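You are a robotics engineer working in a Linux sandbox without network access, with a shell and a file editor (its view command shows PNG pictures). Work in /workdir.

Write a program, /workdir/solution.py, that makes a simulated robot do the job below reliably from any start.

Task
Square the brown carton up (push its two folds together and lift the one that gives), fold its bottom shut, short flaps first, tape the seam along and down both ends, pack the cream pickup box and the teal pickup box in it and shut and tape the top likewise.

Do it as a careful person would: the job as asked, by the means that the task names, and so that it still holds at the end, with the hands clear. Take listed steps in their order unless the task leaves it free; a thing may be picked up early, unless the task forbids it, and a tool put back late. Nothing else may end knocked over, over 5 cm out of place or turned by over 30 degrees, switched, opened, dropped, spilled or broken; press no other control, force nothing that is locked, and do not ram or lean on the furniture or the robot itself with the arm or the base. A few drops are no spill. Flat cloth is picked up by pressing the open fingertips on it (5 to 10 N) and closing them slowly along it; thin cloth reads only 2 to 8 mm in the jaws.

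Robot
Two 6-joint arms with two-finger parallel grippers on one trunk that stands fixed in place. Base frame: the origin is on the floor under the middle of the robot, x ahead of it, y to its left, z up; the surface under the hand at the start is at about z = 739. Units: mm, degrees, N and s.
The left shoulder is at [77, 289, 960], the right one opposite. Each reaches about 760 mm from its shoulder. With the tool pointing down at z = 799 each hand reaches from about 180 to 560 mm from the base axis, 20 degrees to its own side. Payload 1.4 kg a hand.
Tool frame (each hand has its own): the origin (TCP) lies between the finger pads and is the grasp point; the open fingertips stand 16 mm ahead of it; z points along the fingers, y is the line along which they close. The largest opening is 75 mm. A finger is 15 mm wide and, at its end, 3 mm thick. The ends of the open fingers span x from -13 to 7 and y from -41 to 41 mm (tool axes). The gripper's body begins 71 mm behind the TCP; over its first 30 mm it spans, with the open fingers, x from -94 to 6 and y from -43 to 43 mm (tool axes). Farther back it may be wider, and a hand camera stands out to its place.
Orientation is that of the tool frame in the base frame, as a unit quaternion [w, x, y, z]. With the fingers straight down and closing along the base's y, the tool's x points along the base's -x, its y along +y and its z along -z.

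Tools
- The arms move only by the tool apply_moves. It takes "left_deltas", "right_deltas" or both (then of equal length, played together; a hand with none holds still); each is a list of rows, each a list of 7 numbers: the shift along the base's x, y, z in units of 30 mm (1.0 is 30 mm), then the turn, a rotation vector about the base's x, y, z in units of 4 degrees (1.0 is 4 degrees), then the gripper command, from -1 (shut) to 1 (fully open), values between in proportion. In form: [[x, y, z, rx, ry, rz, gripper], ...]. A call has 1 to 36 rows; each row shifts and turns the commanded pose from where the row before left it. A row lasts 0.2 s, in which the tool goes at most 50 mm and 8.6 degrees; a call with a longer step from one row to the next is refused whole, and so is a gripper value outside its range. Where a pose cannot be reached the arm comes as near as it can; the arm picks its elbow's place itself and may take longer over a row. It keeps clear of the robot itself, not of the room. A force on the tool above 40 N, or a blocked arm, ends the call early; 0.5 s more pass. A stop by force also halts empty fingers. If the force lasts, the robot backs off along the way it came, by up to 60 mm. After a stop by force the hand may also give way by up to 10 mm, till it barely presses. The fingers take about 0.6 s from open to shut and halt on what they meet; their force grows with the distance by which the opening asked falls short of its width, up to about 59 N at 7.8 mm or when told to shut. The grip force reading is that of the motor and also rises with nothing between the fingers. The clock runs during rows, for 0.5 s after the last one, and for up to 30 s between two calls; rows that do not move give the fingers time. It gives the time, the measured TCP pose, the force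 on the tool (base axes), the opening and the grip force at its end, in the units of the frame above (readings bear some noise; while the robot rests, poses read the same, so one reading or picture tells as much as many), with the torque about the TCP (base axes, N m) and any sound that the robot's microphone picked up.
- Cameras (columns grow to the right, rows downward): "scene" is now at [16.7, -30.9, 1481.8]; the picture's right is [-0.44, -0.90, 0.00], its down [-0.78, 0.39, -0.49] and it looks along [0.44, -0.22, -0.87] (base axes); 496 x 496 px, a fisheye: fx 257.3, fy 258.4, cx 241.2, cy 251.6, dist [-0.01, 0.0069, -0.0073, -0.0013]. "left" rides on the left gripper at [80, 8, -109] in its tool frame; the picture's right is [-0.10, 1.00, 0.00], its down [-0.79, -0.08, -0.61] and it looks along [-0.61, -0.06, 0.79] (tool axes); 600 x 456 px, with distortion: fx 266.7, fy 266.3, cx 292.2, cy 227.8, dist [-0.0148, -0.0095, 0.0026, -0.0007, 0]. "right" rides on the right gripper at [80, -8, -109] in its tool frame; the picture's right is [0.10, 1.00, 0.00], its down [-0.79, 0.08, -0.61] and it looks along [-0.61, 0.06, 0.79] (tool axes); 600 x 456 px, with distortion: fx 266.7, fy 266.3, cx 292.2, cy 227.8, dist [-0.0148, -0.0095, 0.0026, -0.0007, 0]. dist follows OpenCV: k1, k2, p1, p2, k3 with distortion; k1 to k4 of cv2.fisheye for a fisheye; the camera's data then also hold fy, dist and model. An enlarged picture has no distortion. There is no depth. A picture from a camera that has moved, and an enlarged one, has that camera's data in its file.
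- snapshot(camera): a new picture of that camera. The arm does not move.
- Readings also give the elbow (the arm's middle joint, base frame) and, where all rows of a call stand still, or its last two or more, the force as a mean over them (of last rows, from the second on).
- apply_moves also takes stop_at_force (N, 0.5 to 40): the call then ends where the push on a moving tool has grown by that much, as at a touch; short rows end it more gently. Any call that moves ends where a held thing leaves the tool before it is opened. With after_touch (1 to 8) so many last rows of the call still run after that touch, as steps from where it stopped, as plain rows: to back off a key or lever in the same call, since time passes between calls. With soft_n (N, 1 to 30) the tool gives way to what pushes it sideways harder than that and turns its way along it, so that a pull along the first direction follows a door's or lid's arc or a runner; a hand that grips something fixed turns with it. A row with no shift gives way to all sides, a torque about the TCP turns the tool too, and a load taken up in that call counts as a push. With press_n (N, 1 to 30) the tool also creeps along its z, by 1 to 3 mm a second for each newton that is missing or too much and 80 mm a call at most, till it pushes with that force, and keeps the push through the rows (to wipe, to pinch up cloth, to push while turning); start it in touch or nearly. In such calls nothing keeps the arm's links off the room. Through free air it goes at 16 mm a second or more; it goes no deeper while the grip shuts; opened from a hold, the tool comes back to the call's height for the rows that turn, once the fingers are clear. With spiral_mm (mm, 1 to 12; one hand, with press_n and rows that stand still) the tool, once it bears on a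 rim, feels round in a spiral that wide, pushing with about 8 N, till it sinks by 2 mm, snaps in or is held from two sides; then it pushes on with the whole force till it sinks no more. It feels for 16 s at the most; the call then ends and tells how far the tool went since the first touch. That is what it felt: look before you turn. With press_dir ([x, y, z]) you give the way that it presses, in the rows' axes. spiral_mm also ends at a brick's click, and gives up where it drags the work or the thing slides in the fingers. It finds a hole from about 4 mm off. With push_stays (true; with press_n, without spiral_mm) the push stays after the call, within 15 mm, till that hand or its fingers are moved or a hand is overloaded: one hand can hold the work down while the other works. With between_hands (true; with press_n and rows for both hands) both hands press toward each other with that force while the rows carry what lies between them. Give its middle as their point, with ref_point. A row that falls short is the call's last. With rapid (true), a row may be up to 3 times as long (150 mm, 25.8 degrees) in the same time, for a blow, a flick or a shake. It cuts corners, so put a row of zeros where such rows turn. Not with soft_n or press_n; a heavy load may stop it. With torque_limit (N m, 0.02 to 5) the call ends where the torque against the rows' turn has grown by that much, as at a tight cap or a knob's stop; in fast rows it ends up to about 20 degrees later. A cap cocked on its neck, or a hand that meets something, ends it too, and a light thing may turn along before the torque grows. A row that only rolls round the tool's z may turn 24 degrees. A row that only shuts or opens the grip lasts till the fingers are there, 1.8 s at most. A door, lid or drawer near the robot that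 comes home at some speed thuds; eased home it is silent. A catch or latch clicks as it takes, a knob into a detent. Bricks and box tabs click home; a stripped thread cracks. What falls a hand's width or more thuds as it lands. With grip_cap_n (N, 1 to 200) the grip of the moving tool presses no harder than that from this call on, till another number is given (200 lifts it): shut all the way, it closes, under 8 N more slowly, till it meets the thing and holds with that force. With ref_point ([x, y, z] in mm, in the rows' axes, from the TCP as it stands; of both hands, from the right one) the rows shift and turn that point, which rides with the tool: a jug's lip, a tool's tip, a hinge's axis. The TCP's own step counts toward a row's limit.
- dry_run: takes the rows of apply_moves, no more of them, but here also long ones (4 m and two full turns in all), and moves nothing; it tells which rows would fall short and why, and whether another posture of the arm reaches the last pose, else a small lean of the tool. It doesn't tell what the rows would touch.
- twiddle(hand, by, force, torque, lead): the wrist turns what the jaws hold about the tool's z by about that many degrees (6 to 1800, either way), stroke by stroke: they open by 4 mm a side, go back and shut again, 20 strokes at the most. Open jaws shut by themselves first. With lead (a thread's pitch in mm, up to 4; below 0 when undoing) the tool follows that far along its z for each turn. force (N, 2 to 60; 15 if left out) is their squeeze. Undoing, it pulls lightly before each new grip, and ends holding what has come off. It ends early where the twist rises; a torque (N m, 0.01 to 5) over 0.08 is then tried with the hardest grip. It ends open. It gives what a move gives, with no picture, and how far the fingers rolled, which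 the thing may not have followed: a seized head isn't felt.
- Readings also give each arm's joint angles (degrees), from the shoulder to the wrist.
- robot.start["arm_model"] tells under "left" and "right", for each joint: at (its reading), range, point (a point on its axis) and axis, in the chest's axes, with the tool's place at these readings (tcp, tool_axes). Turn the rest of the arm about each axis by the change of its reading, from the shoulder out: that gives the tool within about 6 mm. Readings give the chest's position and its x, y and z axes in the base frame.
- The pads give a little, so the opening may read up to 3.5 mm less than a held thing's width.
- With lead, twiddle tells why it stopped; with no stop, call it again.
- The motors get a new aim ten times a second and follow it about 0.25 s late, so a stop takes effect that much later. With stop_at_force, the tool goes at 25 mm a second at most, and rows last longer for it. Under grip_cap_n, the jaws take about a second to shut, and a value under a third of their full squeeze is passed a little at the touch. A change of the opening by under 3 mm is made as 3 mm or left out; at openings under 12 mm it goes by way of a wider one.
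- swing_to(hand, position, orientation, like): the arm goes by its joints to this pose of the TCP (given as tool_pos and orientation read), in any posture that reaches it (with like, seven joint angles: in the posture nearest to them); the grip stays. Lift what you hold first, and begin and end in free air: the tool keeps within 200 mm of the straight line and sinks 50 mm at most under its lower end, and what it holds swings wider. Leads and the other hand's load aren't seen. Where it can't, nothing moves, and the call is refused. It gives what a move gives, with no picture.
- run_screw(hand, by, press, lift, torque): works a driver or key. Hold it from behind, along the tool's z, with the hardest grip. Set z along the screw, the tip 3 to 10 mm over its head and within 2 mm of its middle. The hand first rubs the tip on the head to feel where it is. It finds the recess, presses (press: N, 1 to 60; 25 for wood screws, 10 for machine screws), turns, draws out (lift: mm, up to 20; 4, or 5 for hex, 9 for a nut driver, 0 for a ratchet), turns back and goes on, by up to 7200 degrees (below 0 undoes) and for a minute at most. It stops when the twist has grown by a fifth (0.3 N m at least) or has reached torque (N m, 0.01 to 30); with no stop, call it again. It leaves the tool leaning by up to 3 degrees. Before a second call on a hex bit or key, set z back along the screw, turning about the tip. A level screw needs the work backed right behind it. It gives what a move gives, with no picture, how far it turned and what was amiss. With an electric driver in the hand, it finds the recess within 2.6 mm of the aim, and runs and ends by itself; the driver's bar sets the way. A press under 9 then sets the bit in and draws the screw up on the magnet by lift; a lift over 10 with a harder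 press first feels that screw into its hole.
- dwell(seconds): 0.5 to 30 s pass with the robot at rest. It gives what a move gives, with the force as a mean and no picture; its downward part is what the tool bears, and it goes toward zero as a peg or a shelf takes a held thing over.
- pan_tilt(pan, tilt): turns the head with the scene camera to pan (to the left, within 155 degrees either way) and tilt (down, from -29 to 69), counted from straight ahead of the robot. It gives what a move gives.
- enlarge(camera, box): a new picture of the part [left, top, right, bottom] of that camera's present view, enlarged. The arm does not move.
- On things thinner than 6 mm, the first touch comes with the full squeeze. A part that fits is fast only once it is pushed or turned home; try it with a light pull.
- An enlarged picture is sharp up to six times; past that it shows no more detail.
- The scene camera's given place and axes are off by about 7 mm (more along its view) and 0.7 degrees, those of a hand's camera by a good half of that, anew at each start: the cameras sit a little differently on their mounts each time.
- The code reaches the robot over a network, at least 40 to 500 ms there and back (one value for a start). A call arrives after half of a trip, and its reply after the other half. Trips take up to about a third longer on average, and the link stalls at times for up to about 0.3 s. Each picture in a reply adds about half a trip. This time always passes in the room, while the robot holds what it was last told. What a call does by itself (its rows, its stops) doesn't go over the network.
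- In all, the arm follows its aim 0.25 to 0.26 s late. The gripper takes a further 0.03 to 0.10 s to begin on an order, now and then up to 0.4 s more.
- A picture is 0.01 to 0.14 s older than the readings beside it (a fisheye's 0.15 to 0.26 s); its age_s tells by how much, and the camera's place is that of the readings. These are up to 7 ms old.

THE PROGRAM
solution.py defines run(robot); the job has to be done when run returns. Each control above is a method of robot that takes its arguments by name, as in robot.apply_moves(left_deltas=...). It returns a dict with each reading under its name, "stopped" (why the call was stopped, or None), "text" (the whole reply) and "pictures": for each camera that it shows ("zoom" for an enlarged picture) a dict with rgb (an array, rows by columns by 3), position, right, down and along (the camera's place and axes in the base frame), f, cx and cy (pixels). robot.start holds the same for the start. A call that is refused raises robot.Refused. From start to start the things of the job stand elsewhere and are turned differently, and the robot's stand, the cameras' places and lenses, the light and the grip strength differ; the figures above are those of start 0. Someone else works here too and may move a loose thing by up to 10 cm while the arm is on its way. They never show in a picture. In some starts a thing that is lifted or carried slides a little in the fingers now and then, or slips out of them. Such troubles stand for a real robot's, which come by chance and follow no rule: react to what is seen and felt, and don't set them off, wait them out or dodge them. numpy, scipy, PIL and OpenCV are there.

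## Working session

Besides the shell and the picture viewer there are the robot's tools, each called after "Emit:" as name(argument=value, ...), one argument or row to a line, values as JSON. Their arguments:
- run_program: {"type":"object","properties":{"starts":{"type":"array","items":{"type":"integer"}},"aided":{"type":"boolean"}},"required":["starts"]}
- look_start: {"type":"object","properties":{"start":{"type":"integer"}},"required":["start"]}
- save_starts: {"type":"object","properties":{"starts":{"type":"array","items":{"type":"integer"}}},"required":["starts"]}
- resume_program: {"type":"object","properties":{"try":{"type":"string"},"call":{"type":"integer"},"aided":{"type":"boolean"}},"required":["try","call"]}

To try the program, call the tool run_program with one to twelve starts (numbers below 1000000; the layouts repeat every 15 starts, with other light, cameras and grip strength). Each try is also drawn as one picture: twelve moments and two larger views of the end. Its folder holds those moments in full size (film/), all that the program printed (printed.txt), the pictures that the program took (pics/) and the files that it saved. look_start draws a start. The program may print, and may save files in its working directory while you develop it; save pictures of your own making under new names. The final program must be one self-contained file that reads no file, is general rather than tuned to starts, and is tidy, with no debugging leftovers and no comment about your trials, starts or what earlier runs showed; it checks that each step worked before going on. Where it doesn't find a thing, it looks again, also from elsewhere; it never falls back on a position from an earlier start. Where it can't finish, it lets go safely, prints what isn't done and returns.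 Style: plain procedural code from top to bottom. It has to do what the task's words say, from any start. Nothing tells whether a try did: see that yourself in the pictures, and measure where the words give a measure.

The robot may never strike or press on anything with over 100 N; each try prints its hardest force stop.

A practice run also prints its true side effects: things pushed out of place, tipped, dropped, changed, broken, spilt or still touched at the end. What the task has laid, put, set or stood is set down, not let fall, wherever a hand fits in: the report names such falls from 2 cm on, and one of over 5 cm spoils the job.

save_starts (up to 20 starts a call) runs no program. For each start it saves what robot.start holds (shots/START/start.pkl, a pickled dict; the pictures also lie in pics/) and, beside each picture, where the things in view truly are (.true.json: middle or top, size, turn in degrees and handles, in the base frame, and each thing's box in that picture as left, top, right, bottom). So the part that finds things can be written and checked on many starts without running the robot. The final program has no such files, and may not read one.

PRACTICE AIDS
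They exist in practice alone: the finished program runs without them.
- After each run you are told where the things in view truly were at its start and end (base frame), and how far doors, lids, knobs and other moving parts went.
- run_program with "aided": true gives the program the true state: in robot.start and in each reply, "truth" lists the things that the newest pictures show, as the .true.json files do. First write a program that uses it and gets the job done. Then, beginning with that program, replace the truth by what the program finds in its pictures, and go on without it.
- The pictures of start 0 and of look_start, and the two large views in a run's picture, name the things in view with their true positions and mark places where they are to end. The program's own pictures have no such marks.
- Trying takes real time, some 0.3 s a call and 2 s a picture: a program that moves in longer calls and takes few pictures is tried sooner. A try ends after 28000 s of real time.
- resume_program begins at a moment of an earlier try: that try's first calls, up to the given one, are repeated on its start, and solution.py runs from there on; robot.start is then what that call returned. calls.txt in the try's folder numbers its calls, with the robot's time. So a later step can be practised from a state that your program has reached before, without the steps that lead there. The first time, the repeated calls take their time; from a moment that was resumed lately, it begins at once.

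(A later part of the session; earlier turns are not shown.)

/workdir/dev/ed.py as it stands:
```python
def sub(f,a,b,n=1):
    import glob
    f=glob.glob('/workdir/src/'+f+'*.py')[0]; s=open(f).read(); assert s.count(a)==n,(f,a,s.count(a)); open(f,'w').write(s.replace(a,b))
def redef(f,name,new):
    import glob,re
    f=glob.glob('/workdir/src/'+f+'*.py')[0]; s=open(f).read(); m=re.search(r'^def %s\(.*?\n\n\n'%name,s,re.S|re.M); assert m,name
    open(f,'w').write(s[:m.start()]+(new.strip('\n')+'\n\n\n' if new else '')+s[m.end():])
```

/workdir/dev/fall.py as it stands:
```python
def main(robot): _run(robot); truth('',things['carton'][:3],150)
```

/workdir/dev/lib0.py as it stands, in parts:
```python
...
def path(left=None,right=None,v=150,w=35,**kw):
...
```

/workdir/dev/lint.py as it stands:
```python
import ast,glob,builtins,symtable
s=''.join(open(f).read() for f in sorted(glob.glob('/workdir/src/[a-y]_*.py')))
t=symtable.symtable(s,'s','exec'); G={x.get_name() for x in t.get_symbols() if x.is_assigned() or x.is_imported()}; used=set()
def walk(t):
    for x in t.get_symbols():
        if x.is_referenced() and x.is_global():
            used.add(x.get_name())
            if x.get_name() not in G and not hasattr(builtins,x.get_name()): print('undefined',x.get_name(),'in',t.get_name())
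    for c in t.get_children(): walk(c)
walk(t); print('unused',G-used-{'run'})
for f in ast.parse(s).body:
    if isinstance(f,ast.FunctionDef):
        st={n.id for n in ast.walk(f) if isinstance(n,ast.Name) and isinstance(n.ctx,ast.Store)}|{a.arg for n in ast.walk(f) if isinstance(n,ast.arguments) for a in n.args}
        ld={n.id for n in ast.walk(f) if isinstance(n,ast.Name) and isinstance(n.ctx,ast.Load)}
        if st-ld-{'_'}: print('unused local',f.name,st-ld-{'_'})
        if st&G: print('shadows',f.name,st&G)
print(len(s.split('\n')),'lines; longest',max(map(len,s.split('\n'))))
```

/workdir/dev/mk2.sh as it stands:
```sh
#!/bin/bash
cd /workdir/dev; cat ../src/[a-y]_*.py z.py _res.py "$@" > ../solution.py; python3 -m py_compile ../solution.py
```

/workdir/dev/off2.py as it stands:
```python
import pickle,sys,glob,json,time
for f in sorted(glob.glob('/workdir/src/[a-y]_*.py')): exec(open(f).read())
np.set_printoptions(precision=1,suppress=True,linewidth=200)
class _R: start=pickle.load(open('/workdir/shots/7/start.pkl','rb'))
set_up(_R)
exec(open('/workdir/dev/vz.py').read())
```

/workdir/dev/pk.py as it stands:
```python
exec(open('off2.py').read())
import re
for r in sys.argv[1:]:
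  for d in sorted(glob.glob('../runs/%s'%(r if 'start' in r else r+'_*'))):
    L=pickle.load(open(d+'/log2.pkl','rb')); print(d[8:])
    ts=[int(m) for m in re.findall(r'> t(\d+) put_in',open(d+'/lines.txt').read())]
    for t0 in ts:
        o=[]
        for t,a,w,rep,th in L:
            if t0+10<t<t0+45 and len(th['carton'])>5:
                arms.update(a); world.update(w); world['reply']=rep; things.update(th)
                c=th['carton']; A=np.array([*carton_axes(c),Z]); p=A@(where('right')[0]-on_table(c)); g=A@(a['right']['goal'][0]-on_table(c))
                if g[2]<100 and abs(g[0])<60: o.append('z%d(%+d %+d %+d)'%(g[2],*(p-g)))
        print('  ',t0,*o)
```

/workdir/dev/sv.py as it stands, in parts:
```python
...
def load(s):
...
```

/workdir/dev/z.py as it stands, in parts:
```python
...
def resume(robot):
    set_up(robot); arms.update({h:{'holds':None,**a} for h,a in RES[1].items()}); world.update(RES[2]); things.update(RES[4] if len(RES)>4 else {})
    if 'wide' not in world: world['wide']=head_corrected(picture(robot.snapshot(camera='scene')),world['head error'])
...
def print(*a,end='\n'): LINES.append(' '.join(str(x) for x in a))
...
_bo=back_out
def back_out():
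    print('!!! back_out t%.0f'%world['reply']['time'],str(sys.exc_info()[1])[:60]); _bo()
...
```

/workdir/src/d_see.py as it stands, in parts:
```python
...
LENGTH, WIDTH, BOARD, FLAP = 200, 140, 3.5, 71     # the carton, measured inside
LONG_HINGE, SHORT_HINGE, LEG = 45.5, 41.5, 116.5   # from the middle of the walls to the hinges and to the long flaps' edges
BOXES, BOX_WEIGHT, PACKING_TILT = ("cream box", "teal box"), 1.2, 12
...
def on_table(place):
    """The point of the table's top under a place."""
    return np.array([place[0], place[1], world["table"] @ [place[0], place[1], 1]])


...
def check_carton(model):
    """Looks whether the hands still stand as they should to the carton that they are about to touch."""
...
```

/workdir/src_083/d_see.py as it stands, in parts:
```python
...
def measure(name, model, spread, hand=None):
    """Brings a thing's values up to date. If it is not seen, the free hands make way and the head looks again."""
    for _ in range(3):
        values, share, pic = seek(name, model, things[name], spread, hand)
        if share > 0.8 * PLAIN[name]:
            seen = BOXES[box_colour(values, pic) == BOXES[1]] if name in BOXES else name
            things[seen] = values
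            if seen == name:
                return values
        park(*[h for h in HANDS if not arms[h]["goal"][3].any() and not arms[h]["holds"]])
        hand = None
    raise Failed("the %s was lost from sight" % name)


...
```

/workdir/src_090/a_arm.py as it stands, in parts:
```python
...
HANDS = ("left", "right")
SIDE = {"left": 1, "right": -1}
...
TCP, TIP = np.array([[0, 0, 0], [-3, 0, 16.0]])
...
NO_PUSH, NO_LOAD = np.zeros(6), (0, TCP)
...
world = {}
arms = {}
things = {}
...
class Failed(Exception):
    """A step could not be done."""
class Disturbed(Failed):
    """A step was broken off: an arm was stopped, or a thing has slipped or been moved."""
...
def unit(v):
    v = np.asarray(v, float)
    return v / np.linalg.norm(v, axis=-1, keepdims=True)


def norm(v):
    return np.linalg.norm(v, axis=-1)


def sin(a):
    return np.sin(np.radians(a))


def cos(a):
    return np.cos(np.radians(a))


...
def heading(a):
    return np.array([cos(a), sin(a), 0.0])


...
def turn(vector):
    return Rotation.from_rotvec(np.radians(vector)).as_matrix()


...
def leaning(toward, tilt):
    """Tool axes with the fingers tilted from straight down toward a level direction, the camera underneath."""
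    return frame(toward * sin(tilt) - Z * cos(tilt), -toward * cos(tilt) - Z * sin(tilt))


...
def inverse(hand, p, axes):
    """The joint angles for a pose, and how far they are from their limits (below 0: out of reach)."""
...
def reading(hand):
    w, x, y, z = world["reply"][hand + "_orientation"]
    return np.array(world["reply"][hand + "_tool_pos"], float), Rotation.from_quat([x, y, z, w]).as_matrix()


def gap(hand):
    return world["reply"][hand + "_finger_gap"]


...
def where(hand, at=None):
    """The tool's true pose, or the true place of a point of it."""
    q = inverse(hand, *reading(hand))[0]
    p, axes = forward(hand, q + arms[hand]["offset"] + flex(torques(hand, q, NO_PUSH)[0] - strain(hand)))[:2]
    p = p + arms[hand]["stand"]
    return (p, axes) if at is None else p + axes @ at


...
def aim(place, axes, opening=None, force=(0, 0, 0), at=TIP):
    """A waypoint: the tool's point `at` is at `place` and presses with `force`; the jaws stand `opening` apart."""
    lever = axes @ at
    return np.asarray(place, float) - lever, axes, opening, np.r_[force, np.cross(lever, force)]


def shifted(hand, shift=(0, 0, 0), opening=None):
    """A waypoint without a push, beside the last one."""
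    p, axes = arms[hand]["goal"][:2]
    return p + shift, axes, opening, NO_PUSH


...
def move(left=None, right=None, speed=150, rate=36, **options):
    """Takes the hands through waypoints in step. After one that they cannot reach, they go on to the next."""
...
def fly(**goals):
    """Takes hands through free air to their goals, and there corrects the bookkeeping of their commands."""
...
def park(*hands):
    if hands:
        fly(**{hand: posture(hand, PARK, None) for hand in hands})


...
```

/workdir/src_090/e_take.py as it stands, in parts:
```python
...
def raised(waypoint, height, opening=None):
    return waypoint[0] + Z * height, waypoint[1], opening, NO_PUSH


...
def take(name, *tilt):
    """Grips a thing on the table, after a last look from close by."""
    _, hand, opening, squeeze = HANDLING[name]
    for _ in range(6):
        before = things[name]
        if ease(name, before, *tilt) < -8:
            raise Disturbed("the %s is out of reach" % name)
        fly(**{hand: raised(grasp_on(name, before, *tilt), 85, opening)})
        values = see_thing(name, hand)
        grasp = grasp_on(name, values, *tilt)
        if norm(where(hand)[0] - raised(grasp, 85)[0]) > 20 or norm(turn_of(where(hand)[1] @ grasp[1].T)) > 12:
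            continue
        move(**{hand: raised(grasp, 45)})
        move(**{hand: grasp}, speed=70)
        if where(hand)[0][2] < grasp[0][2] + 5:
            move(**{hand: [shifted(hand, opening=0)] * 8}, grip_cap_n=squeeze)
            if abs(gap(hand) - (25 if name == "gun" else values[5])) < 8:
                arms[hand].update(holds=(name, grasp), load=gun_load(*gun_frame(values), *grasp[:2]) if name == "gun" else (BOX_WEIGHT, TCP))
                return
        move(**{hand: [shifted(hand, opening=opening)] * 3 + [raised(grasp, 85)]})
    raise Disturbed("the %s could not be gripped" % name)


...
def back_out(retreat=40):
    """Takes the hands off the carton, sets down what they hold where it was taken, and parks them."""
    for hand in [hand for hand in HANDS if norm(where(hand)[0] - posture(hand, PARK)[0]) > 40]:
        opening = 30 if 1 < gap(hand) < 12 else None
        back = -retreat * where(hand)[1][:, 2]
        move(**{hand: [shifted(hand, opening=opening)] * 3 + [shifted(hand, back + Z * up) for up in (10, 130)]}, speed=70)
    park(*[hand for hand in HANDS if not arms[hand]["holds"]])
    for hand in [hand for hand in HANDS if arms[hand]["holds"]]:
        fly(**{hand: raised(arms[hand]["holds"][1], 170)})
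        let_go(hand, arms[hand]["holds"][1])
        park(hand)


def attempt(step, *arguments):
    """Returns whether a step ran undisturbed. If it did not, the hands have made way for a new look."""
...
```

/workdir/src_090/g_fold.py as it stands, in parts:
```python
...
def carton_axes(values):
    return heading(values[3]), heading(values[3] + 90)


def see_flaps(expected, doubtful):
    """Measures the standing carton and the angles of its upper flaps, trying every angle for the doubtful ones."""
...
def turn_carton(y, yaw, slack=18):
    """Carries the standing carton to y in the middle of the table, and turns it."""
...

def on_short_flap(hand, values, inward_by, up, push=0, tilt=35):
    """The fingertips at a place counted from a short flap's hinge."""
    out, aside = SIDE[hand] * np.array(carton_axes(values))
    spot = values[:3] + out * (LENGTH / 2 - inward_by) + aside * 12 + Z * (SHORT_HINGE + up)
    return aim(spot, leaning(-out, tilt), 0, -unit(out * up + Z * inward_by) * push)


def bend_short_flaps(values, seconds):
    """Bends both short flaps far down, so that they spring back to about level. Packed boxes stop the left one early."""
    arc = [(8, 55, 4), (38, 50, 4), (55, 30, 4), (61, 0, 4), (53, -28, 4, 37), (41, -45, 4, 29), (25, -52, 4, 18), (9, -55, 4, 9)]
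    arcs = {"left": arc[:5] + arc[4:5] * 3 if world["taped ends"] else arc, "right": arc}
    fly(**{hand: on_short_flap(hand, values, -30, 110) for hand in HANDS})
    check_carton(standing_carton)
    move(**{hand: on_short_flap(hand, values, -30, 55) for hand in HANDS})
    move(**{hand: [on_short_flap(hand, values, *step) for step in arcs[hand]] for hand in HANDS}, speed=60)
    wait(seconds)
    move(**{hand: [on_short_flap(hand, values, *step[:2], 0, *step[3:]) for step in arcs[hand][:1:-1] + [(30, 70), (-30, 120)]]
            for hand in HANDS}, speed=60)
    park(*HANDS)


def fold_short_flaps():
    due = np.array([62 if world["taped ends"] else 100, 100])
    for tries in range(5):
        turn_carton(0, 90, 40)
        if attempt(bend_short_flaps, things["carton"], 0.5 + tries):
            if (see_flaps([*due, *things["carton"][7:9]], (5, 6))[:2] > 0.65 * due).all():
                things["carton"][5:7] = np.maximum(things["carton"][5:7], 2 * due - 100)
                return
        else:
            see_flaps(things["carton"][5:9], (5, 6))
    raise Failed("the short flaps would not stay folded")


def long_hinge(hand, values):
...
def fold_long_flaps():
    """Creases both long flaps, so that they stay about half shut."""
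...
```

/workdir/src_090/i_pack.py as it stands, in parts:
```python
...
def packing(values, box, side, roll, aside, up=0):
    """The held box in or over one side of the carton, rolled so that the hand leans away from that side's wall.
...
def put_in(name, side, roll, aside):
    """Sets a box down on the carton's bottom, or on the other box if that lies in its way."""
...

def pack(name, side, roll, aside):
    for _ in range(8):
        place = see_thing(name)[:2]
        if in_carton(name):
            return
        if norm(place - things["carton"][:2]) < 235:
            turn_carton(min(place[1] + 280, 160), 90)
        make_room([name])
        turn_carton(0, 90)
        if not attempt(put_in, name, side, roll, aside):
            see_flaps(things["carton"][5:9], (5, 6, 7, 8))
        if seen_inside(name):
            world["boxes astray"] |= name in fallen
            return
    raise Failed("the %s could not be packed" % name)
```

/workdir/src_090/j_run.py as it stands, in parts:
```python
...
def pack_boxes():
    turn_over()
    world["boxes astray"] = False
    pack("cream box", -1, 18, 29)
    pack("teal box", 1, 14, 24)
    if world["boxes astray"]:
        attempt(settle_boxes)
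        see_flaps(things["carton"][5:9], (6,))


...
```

View /workdir/m.png

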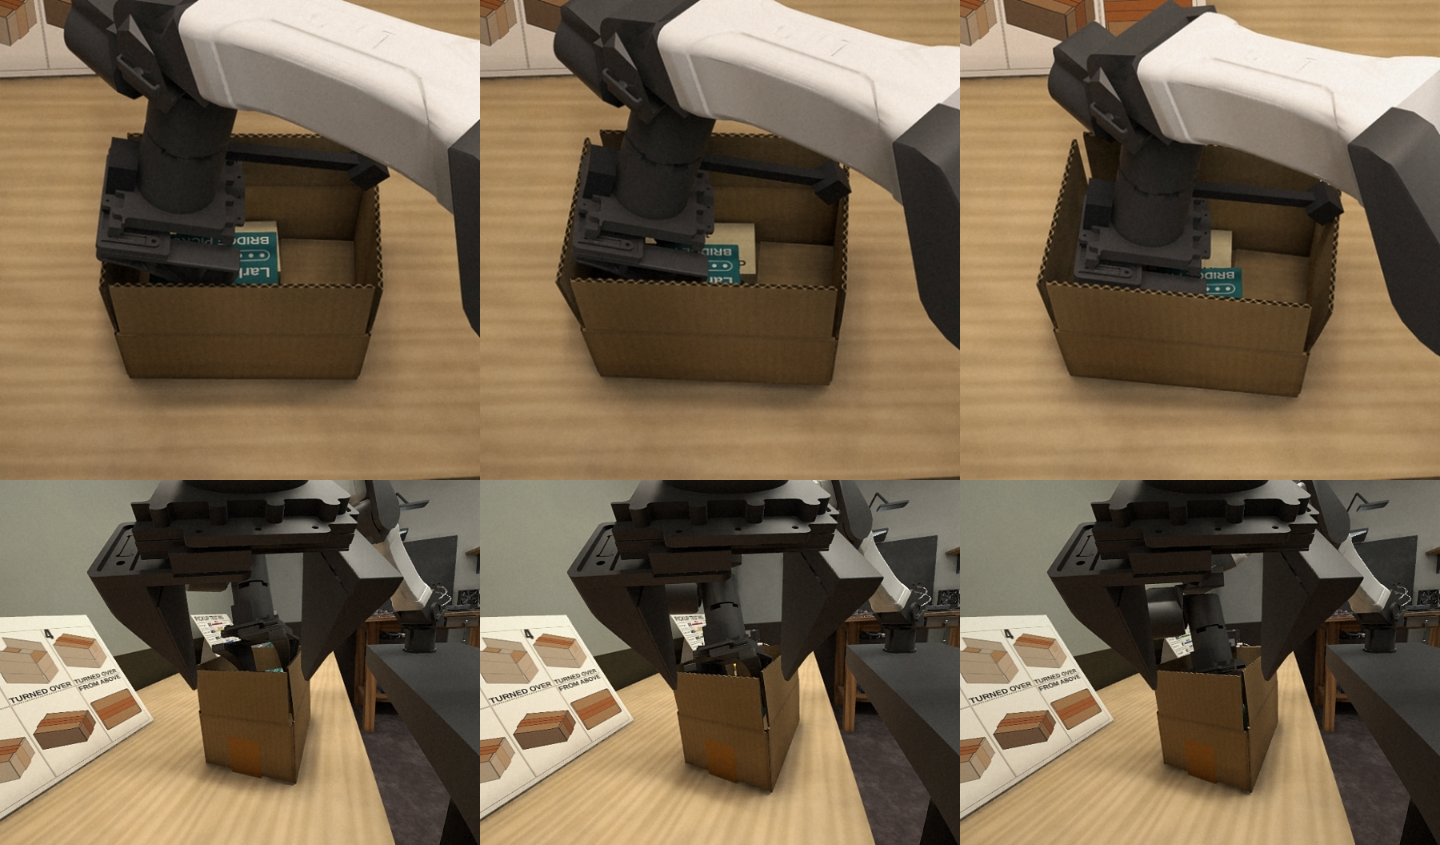

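```bash
cd /workdir/dev; cat > _e.py <<'EOF'
from ed import *
redef('i','packing','''def packing(values, box, side, roll, aside, along_by, up):
    """The held box in or over one side of the carton, rolled so that the hand leans away from that side's wall."""
    along, across = carton_axes(values)
    floor = on_table(values) + along * along_by + Z * 2 * BOARD
    roll *= np.interp(up, [60, 150], [1, 0])
    height = (box[6] - 3) * cos(roll) + box[5] / 2 * sin(roll) + up
    return aim(floor + side * across * aside + Z * height, turn(side * roll * along) @ leaning(along, PACKING_TILT), at=TCP)
''')
redef('i','put_in','''def put_in(name, *berth):
    """Sets a box down toward the carton's left end, which leaves the right flap room to be creased.

    The hand is as long as the carton, so first its body dips past the left flap and then its camera past the right one.
    """
    take(name)
    box = things[name]
    move(right=shifted("right", Z * 110), speed=120)
    fly(right=aim(on_table(things["carton"]) + [0, -230, 220], leaning(heading(45), PACKING_TILT), at=TCP))
    check_carton(standing_carton)
    way = [packing(things["carton"], box, *berth, *step) for step in ((10, 175), (10, 150), (10, 60), (10, 31), (30, 29), (30, 15), (21, 0))]
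    move(right=way[0], speed=120)
    move(right=way[1:4], speed=50)
    for goal in way[4:]:
        move(right=goal, speed=40)
        if world["boxes astray"] and where("right")[0][2] > goal[0][2] + 12:
            break
    arms["right"].update(holds=None, load=NO_LOAD)
    things[name] = np.r_[on_table(goal[0]), things["carton"][3], box[4:]]
    move(right=[shifted("right")] * 2 + [shifted("right", opening=box[5] + 7)] * 4)
    move(right=[packing(things["carton"], box, *berth, 21, up) for up in (60, 150)], speed=60, grip_cap_n=200)
''')
sub('i','def pack(name, side, roll, aside):','def pack(name, *berth):\n    """Packs a box. Its berth is the side of the carton, the hand\'s roll and the distance from the middle."""')
sub('i','attempt(put_in, name, side, roll, aside)','attempt(put_in, name, *berth)')
sub('j','''    if world["boxes astray"]:
        attempt(settle_boxes)
        see_flaps(things["carton"][5:9], (6,))
''','''    for _ in range(3):
        see_flaps(things["carton"][5:9], (6,))
        if not world["boxes astray"]:
            return
        world["boxes astray"] = not attempt(settle_boxes)
''')
EOF
python3 _e.py; cat > fs.py <<'EOF'
exec(open('off2.py').read())
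# fs.py RUN t0 t1 [hand]
d='../runs/'+sys.argv[1]; L=pickle.load(open(d+'/log2.pkl','rb')); h=(sys.argv+['left'])[4]; last=None
for t,a,w,rep,th in L:
    if float(sys.argv[2])<=t<=float(sys.argv[3]) and t!=last:
        last=t; arms.update(a); world.update(w); world['reply']=rep; things.update(th)
        print('t%.0f'%t,'tip',where(h,TIP).round(),'off',(where(h)[0]-a[h]['goal'][0]).round(),'q',inverse(h,*reading(h))[0].round(),'F',np.round(rep[h+'_force']),'gap %.0f'%gap(h),'STOP' if rep['stopped'] else '')
print('wall',world['wall'][0].round(),world['wall'][1].round(2),'gun',things['gun'].round())
EOF
python3 fs.py 090_start6 815 832; python3 fs.py 090_start3 585 600;python3 fs.py 090_start3 1092 1104; python3 fs.py 090_start12 752 775
```

```text
t815 tip [ 379.  369. 1013.] off [-0.  1.  0.] q [13.  4. 87. 70. -2. -0.] F [-1. -0. -1.] gap 0 
t823 tip [378. 150. 934.] off [ 1. -0. -3.] q [-13.  11. 100.  61. -37.  79.] F [1. 0. 1.] gap 0 
t826 tip [377. 149. 882.] off [ 1. -1. -0.] q [-13.  14. 108.  50. -37.  79.] F [1. 1. 0.] gap 0 
wall [426. 706. 738.] [-0.  1.  0.] gun [301. 512. 739. -25.   0.]
t586 tip [298. 424. 825.] off [-1. -3. -4.] q [  44.    3.  141.   32.  -15. -117.] F [ 0.  0. -1.] gap 52 
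t591 tip [300. 419. 823.] off [-1. -0. -3.] q [  43.    3.  142.   31.  -15. -117.] F [ 0.  1. -1.] gap 52 
t594 tip [301. 427. 781.] off [-3. -0. -6.] q [  44.   13.  144.   20.  -15. -116.] F [-0. -0.  0.] gap 52 
wall [420. 586. 735.] [-0.1  1.   0. ] gun [258. 446. 736. -23.   0.]
t1097 tip [309. 429. 830.] off [3. 1. 4.] q [  44.    5.  138.   34.  -15. -113.] F [ 0. -1. -0.] gap 52 
t1100 tip [306. 433. 786.] off [-3. -2. -2.] q [  45.   14.  140.   23.  -16. -112.] F [ 0.  0. -0.] gap 52 
wall [420. 586. 735.] [-0.1  1.   0. ] gun [266. 457. 737. -27.   0.]
t757 tip [516. 363. 816.] off [ 2. -2.  2.] q [  18.   40.   87.   47.  -13. -108.] F [-2. -1. -0.] gap 52 
t759 tip [513. 362. 775.] off [-0. -3.  1.] q [  18.   44.   90.   40.  -13. -108.] F [ 0. -0.  1.] gap 52 
t760 tip [512. 363. 730.] off [-1. -2.  1.] q [  18.   50.   92.   33.  -13. -107.] F [-0. -0.  1.] gap 52 
t765 tip [492. 374. 877.] off [-13.   2. -23.] q [  19.   36.   78.   65.  -12. -106.] F [ 1. -1. -5.] gap 22 
t769 tip [492. 374. 877.] off [-13.   2. -23.] q [  19.   36.   78.   65.  -12. -106.] F [-0. -0. -5.] gap 22 
t772 tip [ 379.  372. 1004.] off [-0.  4. -8.] q [12.  5. 89. 68.  2. -0.] F [ 2.  0. -3.] gap 22 
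wall [435. 566. 730.] [0.1 1.  0. ] gun [485. 406. 724. -56.   0.]
```

```bash
cd /workdir; grep -o "^t[0-9]* .*btf=[-0-9]*\|^> t[0-9]* [a-z_]*" runs/090_start6/lines.txt | sed 's/#.*btf=/b/; s/> //' | tr '\n' ' ' | cut -c1-1300; echo; python3 - <<'EOF'
import glob,re,pickle
for d in sorted(glob.glob('/workdir/runs/090*')+glob.glob('/workdir/runs/081*')+glob.glob('/workdir/runs/07[34]*')):
    T=open(d+'/lines.txt').read(); L=pickle.load(open(d+'/log2.pkl','rb'))
    s=T.split('put_in cream')[1].split('bend_short')[0] if 'put_in cream' in T else ''
    print(d[14:],set(re.findall(r'[bf]tf=-?\d+',s)) or '', [L[-1][1][h].get('stand',[0,0,0])[2].__round__() for h in('left','right')] if L else '',end='; ')
EOF
sed -n 126,200p src/g_fold.py
```

```text
t49 carry t112 carry t139 carry t166 slide t193 part_layers t233 overbend t281 raise_near_end t309 bend_short_flaps t335 carry_by_end_walls t357 crease_long_flaps t401 hold_shut t417 b15 t417 b15 t417 take_gun t432 see_gun t446 see_gun t473 see_gun t500 put_gun_down t506 see_gun t515 seam_taped t515 b6 t515 b6 t530 hold_shut t539 b6 t546 b7 t546 b7 t546 take_gun t561 see_gun t575 see_gun t602 see_gun t630 put_gun_down t636 see_gun t644 seam_taped t644 b6 t644 b6 t659 turn_over t659 carry_by_end_walls t667 b6 t681 carry_by_end_walls t685 b6 t704 carry_by_end_walls t710 b6 t729 b6 t729 put_in t748 b6 t768 put_in t784 b6 t804 settle_boxes t807 b4 t815 b4 t815 b4 t815 bend_short_flaps t823 b4 t841 b4 t841 b4 t841 bend_short_flaps t849 b4 t867 b4 t867 b4 t867 bend_short_flaps t875 b4 t892 b4 t892 b4 t892 bend_short_flaps t900 b4 t918 b4 t918 b4 t918 carry_by_end_walls t925 b4 t938 b4 t938 bend_short_flaps t944 b4 t961 b4 t961 b4 

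073_start0  [1, 5]; 073_start1  [-3, -2]; 073_start2  [10, 8]; 073_start3  [2, 0]; 074_start4  [2, 2]; 074_start5  [-2, -1]; 074_start6  [-2, 0]; 074_start7  [-4, 3]; 074_start8  [7, 7]; 074_start9  [0, 3]; 081_start0  [2, 2]; 081_start10  [-8, 1]; 081_start11  [-8, -5]; 081_start13  [0, 1]; 081_start14  [-2, 2]; 081_start2  [5, 3]; 081_start3  [3, 0]; 081_start6  [-3, -2]; 090_start12  [-2, 2]; 090_start13  [1, 1]; 090_start14  [0, 4]; 090_start2  [7, 4]; 090_start3  [6, 1]; 090_start6 {'btf=4', 'btf=6'} [-3, -3]; 

def bend_long_flaps(hands, values, step, slips, **goals):
    """Pushes long flaps over by one more step, and notes in `slips` how to steer the slippery fingertips back to their place."""
    if not step:
        move(**{hand: [on_long_flap(hand, values, -35, 0, 60), on_long_flap(hand, values, -15)] for hand in hands})
    radii = {}
    for hand in hands:
        rest = values[7 + HANDS.index(hand)]
        angle = max(step, rest + min(step, 22))
        radii[hand] = np.interp(angle, [20, 60], [55, 48])
        goals[hand] = on_long_flap(hand, values, angle, np.interp(angle - rest, [-2, 6, 40], [0, 3.5, 8.5]), radii[hand] - slips[hand])
    move(**goals, speed=60)
    for hand in hands:
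        radius = norm(where(hand, TIP) - long_hinge(hand, values)[0])
        slips[hand] = np.clip(slips[hand] + 0.9 * (radius - radii[hand]), -20, 20)
        if not 22 < radius < 72:
            raise Disturbed("the fingertips have slid off a long flap")


def leave_long_flaps(values):
    """Eases the fingertips off the long flaps and lifts them clear."""
    paths = {}
    for hand in HANDS:
        hinge, inward = long_hinge(hand, values)
        tip = where(hand, TIP) - hinge
        angle = np.degrees(np.arctan2(tip @ inward, tip[2]))
        paths[hand] = [on_long_flap(hand, values, angle - 15, 0, norm(tip)), on_long_flap(hand, values, 15, 0, 95),
                       on_long_flap(hand, values, -25, 0, 105)]
    move(**paths, speed=50)


def trap_short_flap(values, slips):
    """Folds the right long flap over the left short one. One left finger holds that down, the other backs the carton up."""
    hinge, inward = long_hinge("left", values)
    axes = leaning(heading(values[3]), 0)

    def astride(up, out, push=0):
        return aim(hinge + Z * up - inward * out, axes, 44, inward * push - Z * (up < 0), TIP - 22 * inward @ axes)

    fly(left=astride(110, 22), right=on_long_flap("right", values, -30, 0, 100))
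    check_carton(standing_carton)
    move(left=[astride(-8, 22), astride(-8, 3)], speed=60)
    for step in range(0, 66, 6):
        bend_long_flaps(["right"], values, step, slips, left=astride(-8, 2, np.interp(step, [0, 12, 36, 60], [1, 5, 5, 1])))
    move(left=[astride(-8, 12), astride(110, 22)], speed=100)
    fly(left=on_long_flap("left", values, -30, 0, 100))


def crease_long_flaps(values):
    slips, one_by_one = dict.fromkeys(HANDS, 0), world["taped ends"] and values[7] < 12
    if one_by_one:
        trap_short_flap(values, slips)
    else:
        fly(**{hand: on_long_flap(hand, values, -30, 0, 100) for hand in HANDS})
        check_carton(standing_carton)
    for step in range(0, 90, 6):
        bend_long_flaps(["left"] if one_by_one and step < 66 else HANDS, values, step, slips)
    wait(12)
    leave_long_flaps(values)
    park(*HANDS)


def fold_long_flaps():
    """Creases both long flaps, so that they stay about half shut."""
    for _ in range(8):
        if things["carton"][7:9].min() > 35:
            return
        turn_carton(*FOR_TAPING)
        values = things["carton"]
        see_flaps([92, 92, 46, 46] if attempt(crease_long_flaps, values) else values[5:9], (7, 8))
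    raise Failed("the long flaps would not stay folded")
```

```bash
cd /workdir/dev; python3 - <<'EOF'
import pickle,cv2,numpy as np
T=[]
for s in (3,6,13):
    P=pickle.load(open('/workdir/runs/090_start%d/pics.pkl'%s,'rb'))
    I=[i for i,p in enumerate(P) if p['by']=='seam_taped']
    if s==3: I=[I[0],I[2],I[4]]
    if s==13: I=I[1:]
    if s==6: I=I[:2]
    for i in I:
        a=cv2.resize(P[i]['rgb'][:,:,::-1],(260,260)); b=P[i+1]
        b=cv2.resize(b['rgb'][::-1,::-1,::-1][100:440,100:560],(260,192)) if b['by']=='left' else np.zeros((192,260,3),np.uint8)
        T.append(np.vstack([a,b]))
cv2.imwrite('/workdir/m.png',np.hstack(T))
EOF
```

```text
(no output)
```

View /workdir/m.png

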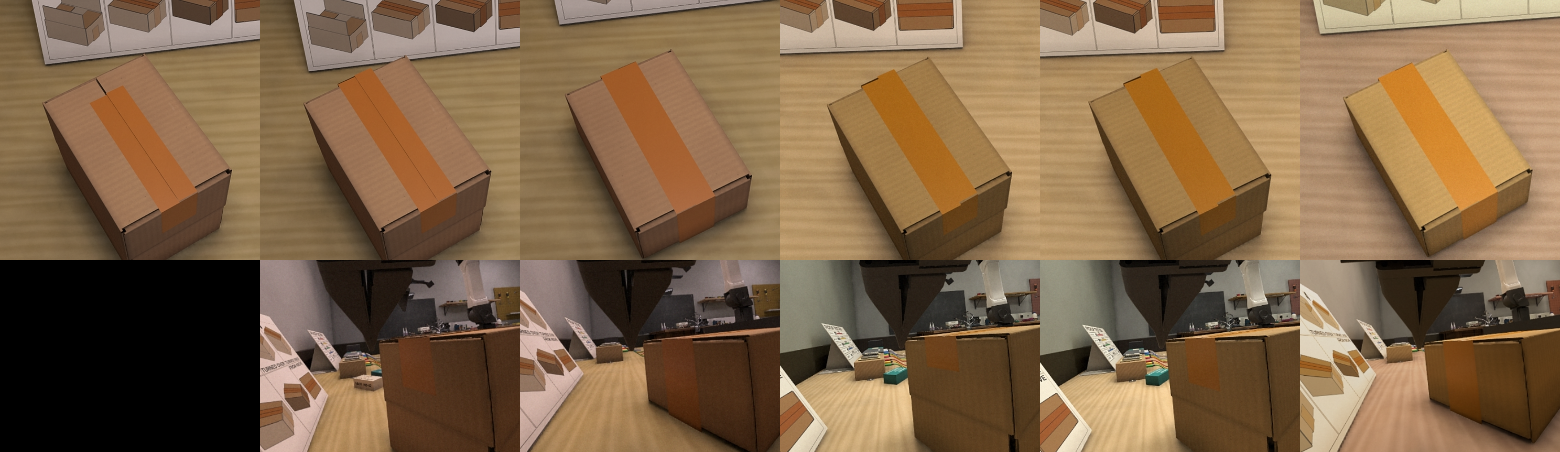

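```bash
cd /workdir/dev; cat > _e.py <<'EOF'
from ed import *
sub('e','''        move(**{hand: raised(grasp, 45)})
        move(**{hand: grasp}, speed=70)
''','''        move(**{hand: [raised(grasp, 45), raised(grasp, 14)]}, speed=70)
        move(**{hand: grasp}, speed=20)
''')
sub('e','opening = 30 if 1 < gap(hand) < 12 else None','opening = gap(hand) + 25 if gap(hand) > 1 and not arms[hand]["holds"] and not arms[hand]["goal"][2] else None')
redef('g','on_short_flap','''def on_short_flap(hand, values, inward_by, up, push=0, tilt=35, aside_by=12):
    """The fingertips at a place counted from a short flap's hinge."""
    out, aside = SIDE[hand] * np.array(carton_axes(values))
    spot = values[:3] + out * (LENGTH / 2 - inward_by) + aside * aside_by + Z * (SHORT_HINGE + up)
    return aim(spot, leaning(-out, tilt), 0, -unit(out * up + Z * inward_by) * push)


def spread_long_flaps(values):
    """Bends both long flaps a little outward, since one that leans in blocks the short ones."""
    steps = [(50, 130, 40), (95, 130, 45), (95, 62, 45), (95, 58, 90), (95, 58, 90), (95, 62, 45), (95, 130, 45), (50, 130, 40)]
    paths = {hand: [on_short_flap(hand, values, inward_by, up, aside_by=aside) for inward_by, up, aside in steps] for hand in HANDS}
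    fly(**{hand: path[0] for hand, path in paths.items()})
    check_carton(standing_carton)
    move(**paths, speed=60)
    park(*HANDS)
''')
sub('g','''    move(**{hand: [on_short_flap(hand, values, *step) for step in arcs[hand]] for hand in HANDS}, speed=60)
''','''    move(**{hand: on_short_flap(hand, values, 22, 53, 2) for hand in HANDS}, speed=50)
    if norm((where("left", TIP) - where("right", TIP))[:2]) > LENGTH - 14:
        raise Disturbed("the short flaps are blocked")
    move(**{hand: [on_short_flap(hand, values, *step) for step in arcs[hand]] for hand in HANDS}, speed=60)
''')
sub('g','arc = [(8, 55, 4), (38','arc = [(22, 53, 4), (38')
redef('g','fold_short_flaps','''def fold_short_flaps():
    due = np.array([62 if world["taped ends"] else 100, 100])
    for tries in range(5):
        turn_carton(0, 90, 40)
        if not attempt(bend_short_flaps, things["carton"], 0.5 + tries):
            if see_flaps(things["carton"][5:9], (5, 6))[2:].max() > 5 - 2 * tries:
                attempt(spread_long_flaps, things["carton"])
                see_flaps([*things["carton"][5:7], 0, 0], ())
        elif (see_flaps([*due, *things["carton"][7:9]], (5, 6))[:2] > 0.65 * due).all():
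            things["carton"][5:7] = np.maximum(things["carton"][5:7], 2 * due - 100)
            return
    raise Failed("the short flaps would not stay folded")
''')
EOF
python3 _e.py; python3 lint.py; tail -22 z.py | cut -c1-400; cat > f20.py <<'EOF'
def main(robot):
    resume(robot); world['boxes astray']=False
    pack("teal box", 1, 14, 24); see_flaps(things["carton"][5:9], (6,)); fold_short_flaps(); fold_long_flaps()
EOF
./mk2.sh f20.py
```

```text
unused set()
1861 lines; longest 166
    print('!!! back_out t%.0f'%world['reply']['time'],str(sys.exc_info()[1])[:60]); _bo()
_si=seen_inside
def seen_inside(*a):
    r=_si(*a)
    if not r: print('!!! not seen inside')
    return r
def pushing(hand, at=TIP):
    """The force with which a point of the tool presses on something."""
    q = inverse(hand, *reading(hand))[0]
    p, axes, points, pins = forward(hand, q)
    trust = GIVE / STICTION
    levers = np.cross(pins, p + axes @ at - points) / 1000
    return np.linalg.lstsq(levers * trust[:, None], (strain(hand) - torques(hand, q, NO_PUSH)[1]) * trust, rcond=None)[0]


_roll=run_roller
def run_roller(stretches,steer):
    n=0
    for s in stretches:
        n+=_roll([s],steer); v=things['carton']; A=turn(v[3]*Z); m=seam_middle(v)
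        print('R',s[-1],((where('left',roller_in_hand())-m)@A).round(),'F',(pushing('left',roller_in_hand())@A).round(1),'steer',(steer@A).round(),'holder',((where('right',HEEL)-m)@A).round())
    return n
```

Emit:
resume_program(
  try="090_start6",
  call=368,
  aided=true,
)

```text
start 6: the program ran to its end; ended at 1076 s after 148 calls; force stops 0; side effects: none; picture: runs/092_start6/film.png
truly, at the start (base frame, mm): cream pickup box middle [389.0, -229.0, 766.0], turned -162.0 degrees; brown carton inside top [372.0, 163.0, 822.0], turned -76.0 degrees; teal pickup box middle [500.0, -225.0, 766.0], turned 55.0 degrees; brown carton left bottom flap middle [328.0, 184.0, 756.0], turned to 0.0 degrees (shut 90.0, open 0.0); brown carton front bottom flap middle [331.0, 153.0, 750.0], turned to 0.0 degrees (shut 90.0, open 0.0); brown carton left wall middle [403.0, 202.0, 756.0], turned to 2.0 degrees (shut 90.0, open 0.0); brown carton back bottom flap middle [364.0, 17.0, 759.0], turned to 0.0 degrees (shut 90.0, open 0.0); brown carton left top flap middle [478.0, 220.0, 756.0], turned to 0.0 degrees (shut 90.0, open 0.0); brown carton back wall middle [443.0, 37.0, 759.0], turned to 178.0 degrees (shut 90.0, open 0.0); brown carton right bottom flap middle [375.0, -11.0, 753.0], turned to -0.0 degrees (shut 90.0, open 0.0); brown carton front top flap middle [489.0, 192.0, 750.0], turned to 0.0 degrees (shut 90.0, open 0.0); brown carton right wall middle [450.0, 7.0, 753.0], turned to 2.0 degrees (shut 90.0, open 0.0); red jack plug middle [561.0, -473.0, 790.0], turned -88.0 degrees; yellow jack plug middle [558.0, -413.0, 790.0], turned -88.0 degrees; green jack plug middle [556.0, -353.0, 790.0], turned -88.0 degrees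; brown carton back top flap middle [522.0, 56.0, 759.0], turned to 0.0 degrees (shut 90.0, open 0.0)
truly, at the end (base frame, mm): brown carton middle [423.0, 1.0, 796.0], turned -148.0 degrees; cream pickup box middle [425.0, 38.0, 772.0], turned -145.0 degrees; brown carton inside top [385.0, 61.0, 756.0], turned -148.0 degrees; red tape gun middle [401.0, 489.0, 777.0], turned -25.0 degrees; green jack plug middle [556.0, -353.0, 790.0], turned -88.0 degrees; brown carton back top flap middle [363.0, 101.0, 865.0], turned to 47.8 degrees (shut 90.0, open 0.0); yellow jack plug middle [558.0, -413.0, 790.0], turned -88.0 degrees; red jack plug middle [561.0, -473.0, 790.0], turned -88.0 degrees; brown carton left top flap middle [442.0, 98.0, 839.0], turned to 87.8 degrees (shut 90.0, open 0.0); brown carton back wall middle [349.0, 124.0, 796.0], turned to 88.6 degrees (shut 90.0, open 0.0); brown carton left wall middle [472.0, 117.0, 796.0], turned to 91.4 degrees (shut 90.0, open 0.0); brown carton front top flap middle [408.0, 25.0, 863.0], turned to 53.4 degrees (shut 90.0, open 0.0); brown carton left bottom flap middle [442.0, 98.0, 754.0], turned to 89.7 degrees (shut 90.0, open 0.0); brown carton right top flap middle [331.0, 26.0, 833.0], turned to 96.5 degrees (shut 90.0, open 0.0); brown carton right wall middle [300.0, 8.0, 796.0], turned to 91.4 degrees (shut 90.0, open 0.0); brown carton front bottom flap middle [404.0, 31.0, 750.0], turned to 90.0 degrees (shut 90.0, open 0.0)
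truly, parts that move: brown carton left bottom flap turns from 90 (shut) to 0 (open) degrees: 0 at the start, 0 to 90 on the way, 89.7 at the end; brown carton front bottom flap turns from 90 (shut) to 0 (open) degrees: 0 at the start, 0 to 90.3 on the way, 90 at the end; brown carton left wall turns from 90 (shut) to 0 (open) degrees: 2 at the start, 2 to 91.4 on the way, 91.4 at the end; brown carton back bottom flap turns from 90 (shut) to 0 (open) degrees: 0 at the start, 0 to 90 on the way, 90 at the end; brown carton left top flap turns from 90 (shut) to 0 (open) degrees: 0 at the start, -1.9 to 130 on the way, 87.8 at the end; brown carton back wall turns from 90 (shut) to 0 (open) degrees: 178 at the start, 88.6 to 178 on the way, 88.6 at the end; brown carton right bottom flap turns from 90 (shut) to 0 (open) degrees: -0 at the start, -0 to 90.9 on the way, 90.5 at the end; brown carton front top flap turns from 90 (shut) to 0 (open) degrees: 0 at the start, -1.4 to 90.6 on the way, 53.4 at the end
[]
```

```bash
cd /workdir/dev; python3 pk.py 092; sed 's/ [blfr]bf=[0-9]*//g' ../runs/092_start6/lines.txt | cut -c1-150 | tail -n +5
```

```text
092_start6
   770 z73(+0 +0 +2) z71(-4 +1 +0) z57(-2 +0 +8) z42(+2 -1 +6) z42(+2 +0 +4)
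t787 #4 standing_ 382 5 786 90 89 -1 -0 7 -2 89 89 90 90 0.35 btf=6 lw=91
t810 #6 standing_ 382 7 786 91 89 -2 -1 8 -2 89 89 90 90 0.36 btf=4 lw=91
t810 #7 standing_ 382 7 786 91 89 -2 -1 8 -3 88 89 89 90 0.36 btf=4 lw=91
> t810 bend_short_flaps 
t818 #8 standing_ 382 7 786 91 89 -2 -1 8 -3 88 89 89 89 0.36 btf=4 lw=91
!!! back_out t822 the short flaps are blocked
t834 #9 standing_ 375 30 786 96 89 2 1 5 -3 87 89 89 91 0.35 btf=4 lw=91
t834 #10 standing_ 375 29 786 96 89 2 1 7 -0 88 89 89 91 0.35 btf=4 lw=91
t842 #11 standing_ 375 29 786 96 89 1 1 7 -0 88 88 90 91 0.36 btf=4 lw=91
t854 #12 standing_ 374 28 786 98 89 1 1 3 -2 88 88 89 91 0.37 lw=91
t854 #13 standing_ 374 29 786 99 89 1 1 3 -3 87 89 89 91 0.37 lw=91
> t854 carry_by_end_walls 
t860 #14 standing_ 373 29 786 99 89 2 1 3 -2 88 89 89 92 0.36 lw=91
t873 #15 standing_ 377 1 786 90 88 1 1 3 -3 87 88 90 92 0.38 lw=91
> t873 bend_short_flaps 
t878 #16 standing_ 377 1 786 90 89 1 1 3 -2 87 88 90 92 0.38 lw=91
t899 #17 standing_ 379 -6 786 90 89 74 97 3 -2 86 89 91 91 0.43 ltf=75 lw=91 rtf=97
t899 #18 standing_ 378 -6 786 90 89 74 94 3 -3 87 88 91 91 0.43 ltf=75 lw=91 rtf=97
> t899 carry_by_end_walls 
t906 #19 standing_ 378 -6 786 90 88 74 100 3 -2 86 88 91 91 0.42 ltf=75 lw=91 rtf=97
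t922 #20 standing_ 383 65 786 31 88 75 98 2 -2 85 88 89 91 0.41 ltf=75 lw=91 rtf=97
> t922 crease_long_flaps 
> t922 trap_short_flap 
t927 #21 standing_ 383 65 786 31 88 75 97 2 -2 85 88 89 91 0.41 ltf=75 lw=91 rtf=97
t988 #22 standing_ 394 36 786 23 89 85 95 50 53 85 87 90 91 0.40 btf=8 ftf=53 ltf=86 lw=91 rtf=97
t988 #23 standing_ 394 37 786 23 88 86 95 8 52 86 88 90 92 0.45 btf=8 ftf=53 ltf=86 lw=91 rtf=97
> t988 carry_by_end_walls 
t994 #24 standing_ 394 36 786 23 88 86 95 8 53 86 87 91 92 0.44 btf=8 ftf=53 ltf=86 lw=91 rtf=97
t1008 #25 standing_ 379 63 786 33 88 86 95 8 52 86 88 91 91 0.45 btf=8 ftf=52 ltf=86 lw=91 rtf=97
> t1008 crease_long_flaps 
> t1008 trap_short_flap 
t1013 #26 standing_ 380 64 786 33 88 86 96 8 52 86 87 91 91 0.45 btf=8 ftf=52 ltf=86 lw=91 rtf=97
t1073 #27 standing_ 380 63 786 33 88 91 91 48 53 85 88 91 92 0.51 btf=48 ftf=53 ltf=88 lw=91 rtf=96
t1073 #28 standing_ 380 63 786 33 88 91 90 48 52 85 88 91 92 0.52 btf=48 ftf=53 ltf=88 lw=91 rtf=96
```

```bash
cd /workdir; grep -n "_bo" dev/z.py | cut -c1-120; sed -i 's/^def back_out():/def back_out(*a):/; s/; _bo()$/; _bo(*a)/' dev/z.py; cat src/[a-y]_*.py > solution.py; python3 -m py_compile solution.py; rm -rf src_090; cp -r src src_093
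```

```text
82:for _n in 'carry slide part_layers overbend raise_near_end bend_short_flaps trap_short_flap crease_long_flaps hold_sh
86:_bo=back_out
88:    print('!!! back_out t%.0f'%world['reply']['time'],str(sys.exc_info()[1])[:60]); _bo()
```

Emit:
run_program(
  starts=[100],
)

```text
start 100: the program ran to its end; ended at 1026 s after 462 calls; force stops 0; side effects: none; picture: runs/093_start100/film.png
truly, at the start (base frame, mm): cream pickup box middle [462.0, -88.0, 752.0], turned -40.0 degrees; brown carton inside top [431.0, 255.0, 808.0], turned -109.0 degrees; teal pickup box middle [635.0, -78.0, 752.0], turned -175.0 degrees; brown carton front bottom flap middle [391.0, 268.0, 736.0], turned to 0.0 degrees (shut 90.0, open 0.0); brown carton back bottom flap middle [346.0, 136.0, 745.0], turned to 0.0 degrees (shut 90.0, open 0.0); brown carton left bottom flap middle [405.0, 295.0, 742.0], turned to 0.0 degrees (shut 90.0, open 0.0); brown carton right bottom flap middle [340.0, 106.0, 739.0], turned to -0.0 degrees (shut 90.0, open 0.0); brown carton back wall middle [423.0, 110.0, 745.0], turned to 178.0 degrees (shut 90.0, open 0.0); brown carton left wall middle [478.0, 270.0, 742.0], turned to 2.0 degrees (shut 90.0, open 0.0); brown carton right wall middle [413.0, 81.0, 739.0], turned to 2.0 degrees (shut 90.0, open 0.0); brown carton left top flap middle [551.0, 245.0, 742.0], turned to 0.0 degrees (shut 90.0, open 0.0); brown carton front top flap middle [545.0, 216.0, 736.0], turned to 0.0 degrees (shut 90.0, open 0.0); brown carton back top flap middle [500.0, 83.0, 745.0], turned to 0.0 degrees (shut 90.0, open 0.0); brown carton right top flap middle [487.0, 56.0, 739.0], turned to -0.0 degrees (shut 90.0, open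 0.0); yellow jack plug middle [590.0, -406.0, 776.0], turned -88.0 degrees; green jack plug middle [588.0, -346.0, 776.0], turned -88.0 degrees
truly, at the end (base frame, mm): brown carton middle [426.0, 1.0, 782.0], turned -149.0 degrees; green jack plug middle [588.0, -346.0, 776.0], turned -88.0 degrees; brown carton back top flap middle [372.0, 94.0, 827.0], turned to 90.4 degrees (shut 90.0, open 0.0); yellow jack plug middle [590.0, -406.0, 776.0], turned -88.0 degrees; brown carton back wall middle [354.0, 125.0, 782.0], turned to 89.3 degrees (shut 90.0, open 0.0); red jack plug middle [593.0, -466.0, 776.0], turned -88.0 degrees; red tape gun middle [500.0, 571.0, 763.0], turned -2.0 degrees; brown carton front top flap middle [407.0, 31.0, 827.0], turned to 89.9 degrees (shut 90.0, open 0.0); brown carton right top flap middle [333.0, 29.0, 820.0], turned to 95.1 degrees (shut 90.0, open 0.0); brown carton right wall middle [302.0, 11.0, 782.0], turned to 90.7 degrees (shut 90.0, open 0.0)
truly, parts that move: brown carton front bottom flap turns from 90 (shut) to 0 (open) degrees: 0 at the start, 0 to 90.7 on the way, 90 at the end; brown carton back bottom flap turns from 90 (shut) to 0 (open) degrees: 0 at the start, -1.3 to 90.5 on the way, 90 at the end; brown carton left bottom flap turns from 90 (shut) to 0 (open) degrees: 0 at the start, 0 to 168.4 on the way, 89.7 at the end; brown carton right bottom flap turns from 90 (shut) to 0 (open) degrees: -0 at the start, -0 to 168.4 on the way, 91.6 at the end; brown carton back wall turns from 90 (shut) to 0 (open) degrees: 178 at the start, 45 to 178 on the way, 89.3 at the end; brown carton left wall turns from 90 (shut) to 0 (open) degrees: 2 at the start, 2 to 135 on the way, 90.7 at the end; brown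 carton right wall turns from 90 (shut) to 0 (open) degrees: 2 at the start, 2 to 92.6 on the way, 90.7 at the end; brown carton left top flap turns from 90 (shut) to 0 (open) degrees: 0 at the start, -1.9 to 129.6 on the way, 90 at the end
The carton is packed, and its bottom and top are shut and taped.
```

```bash
cd /workdir/dev; echo "" > _res.py; ./mk2.sh fall.py
```

```text
(no output)
```

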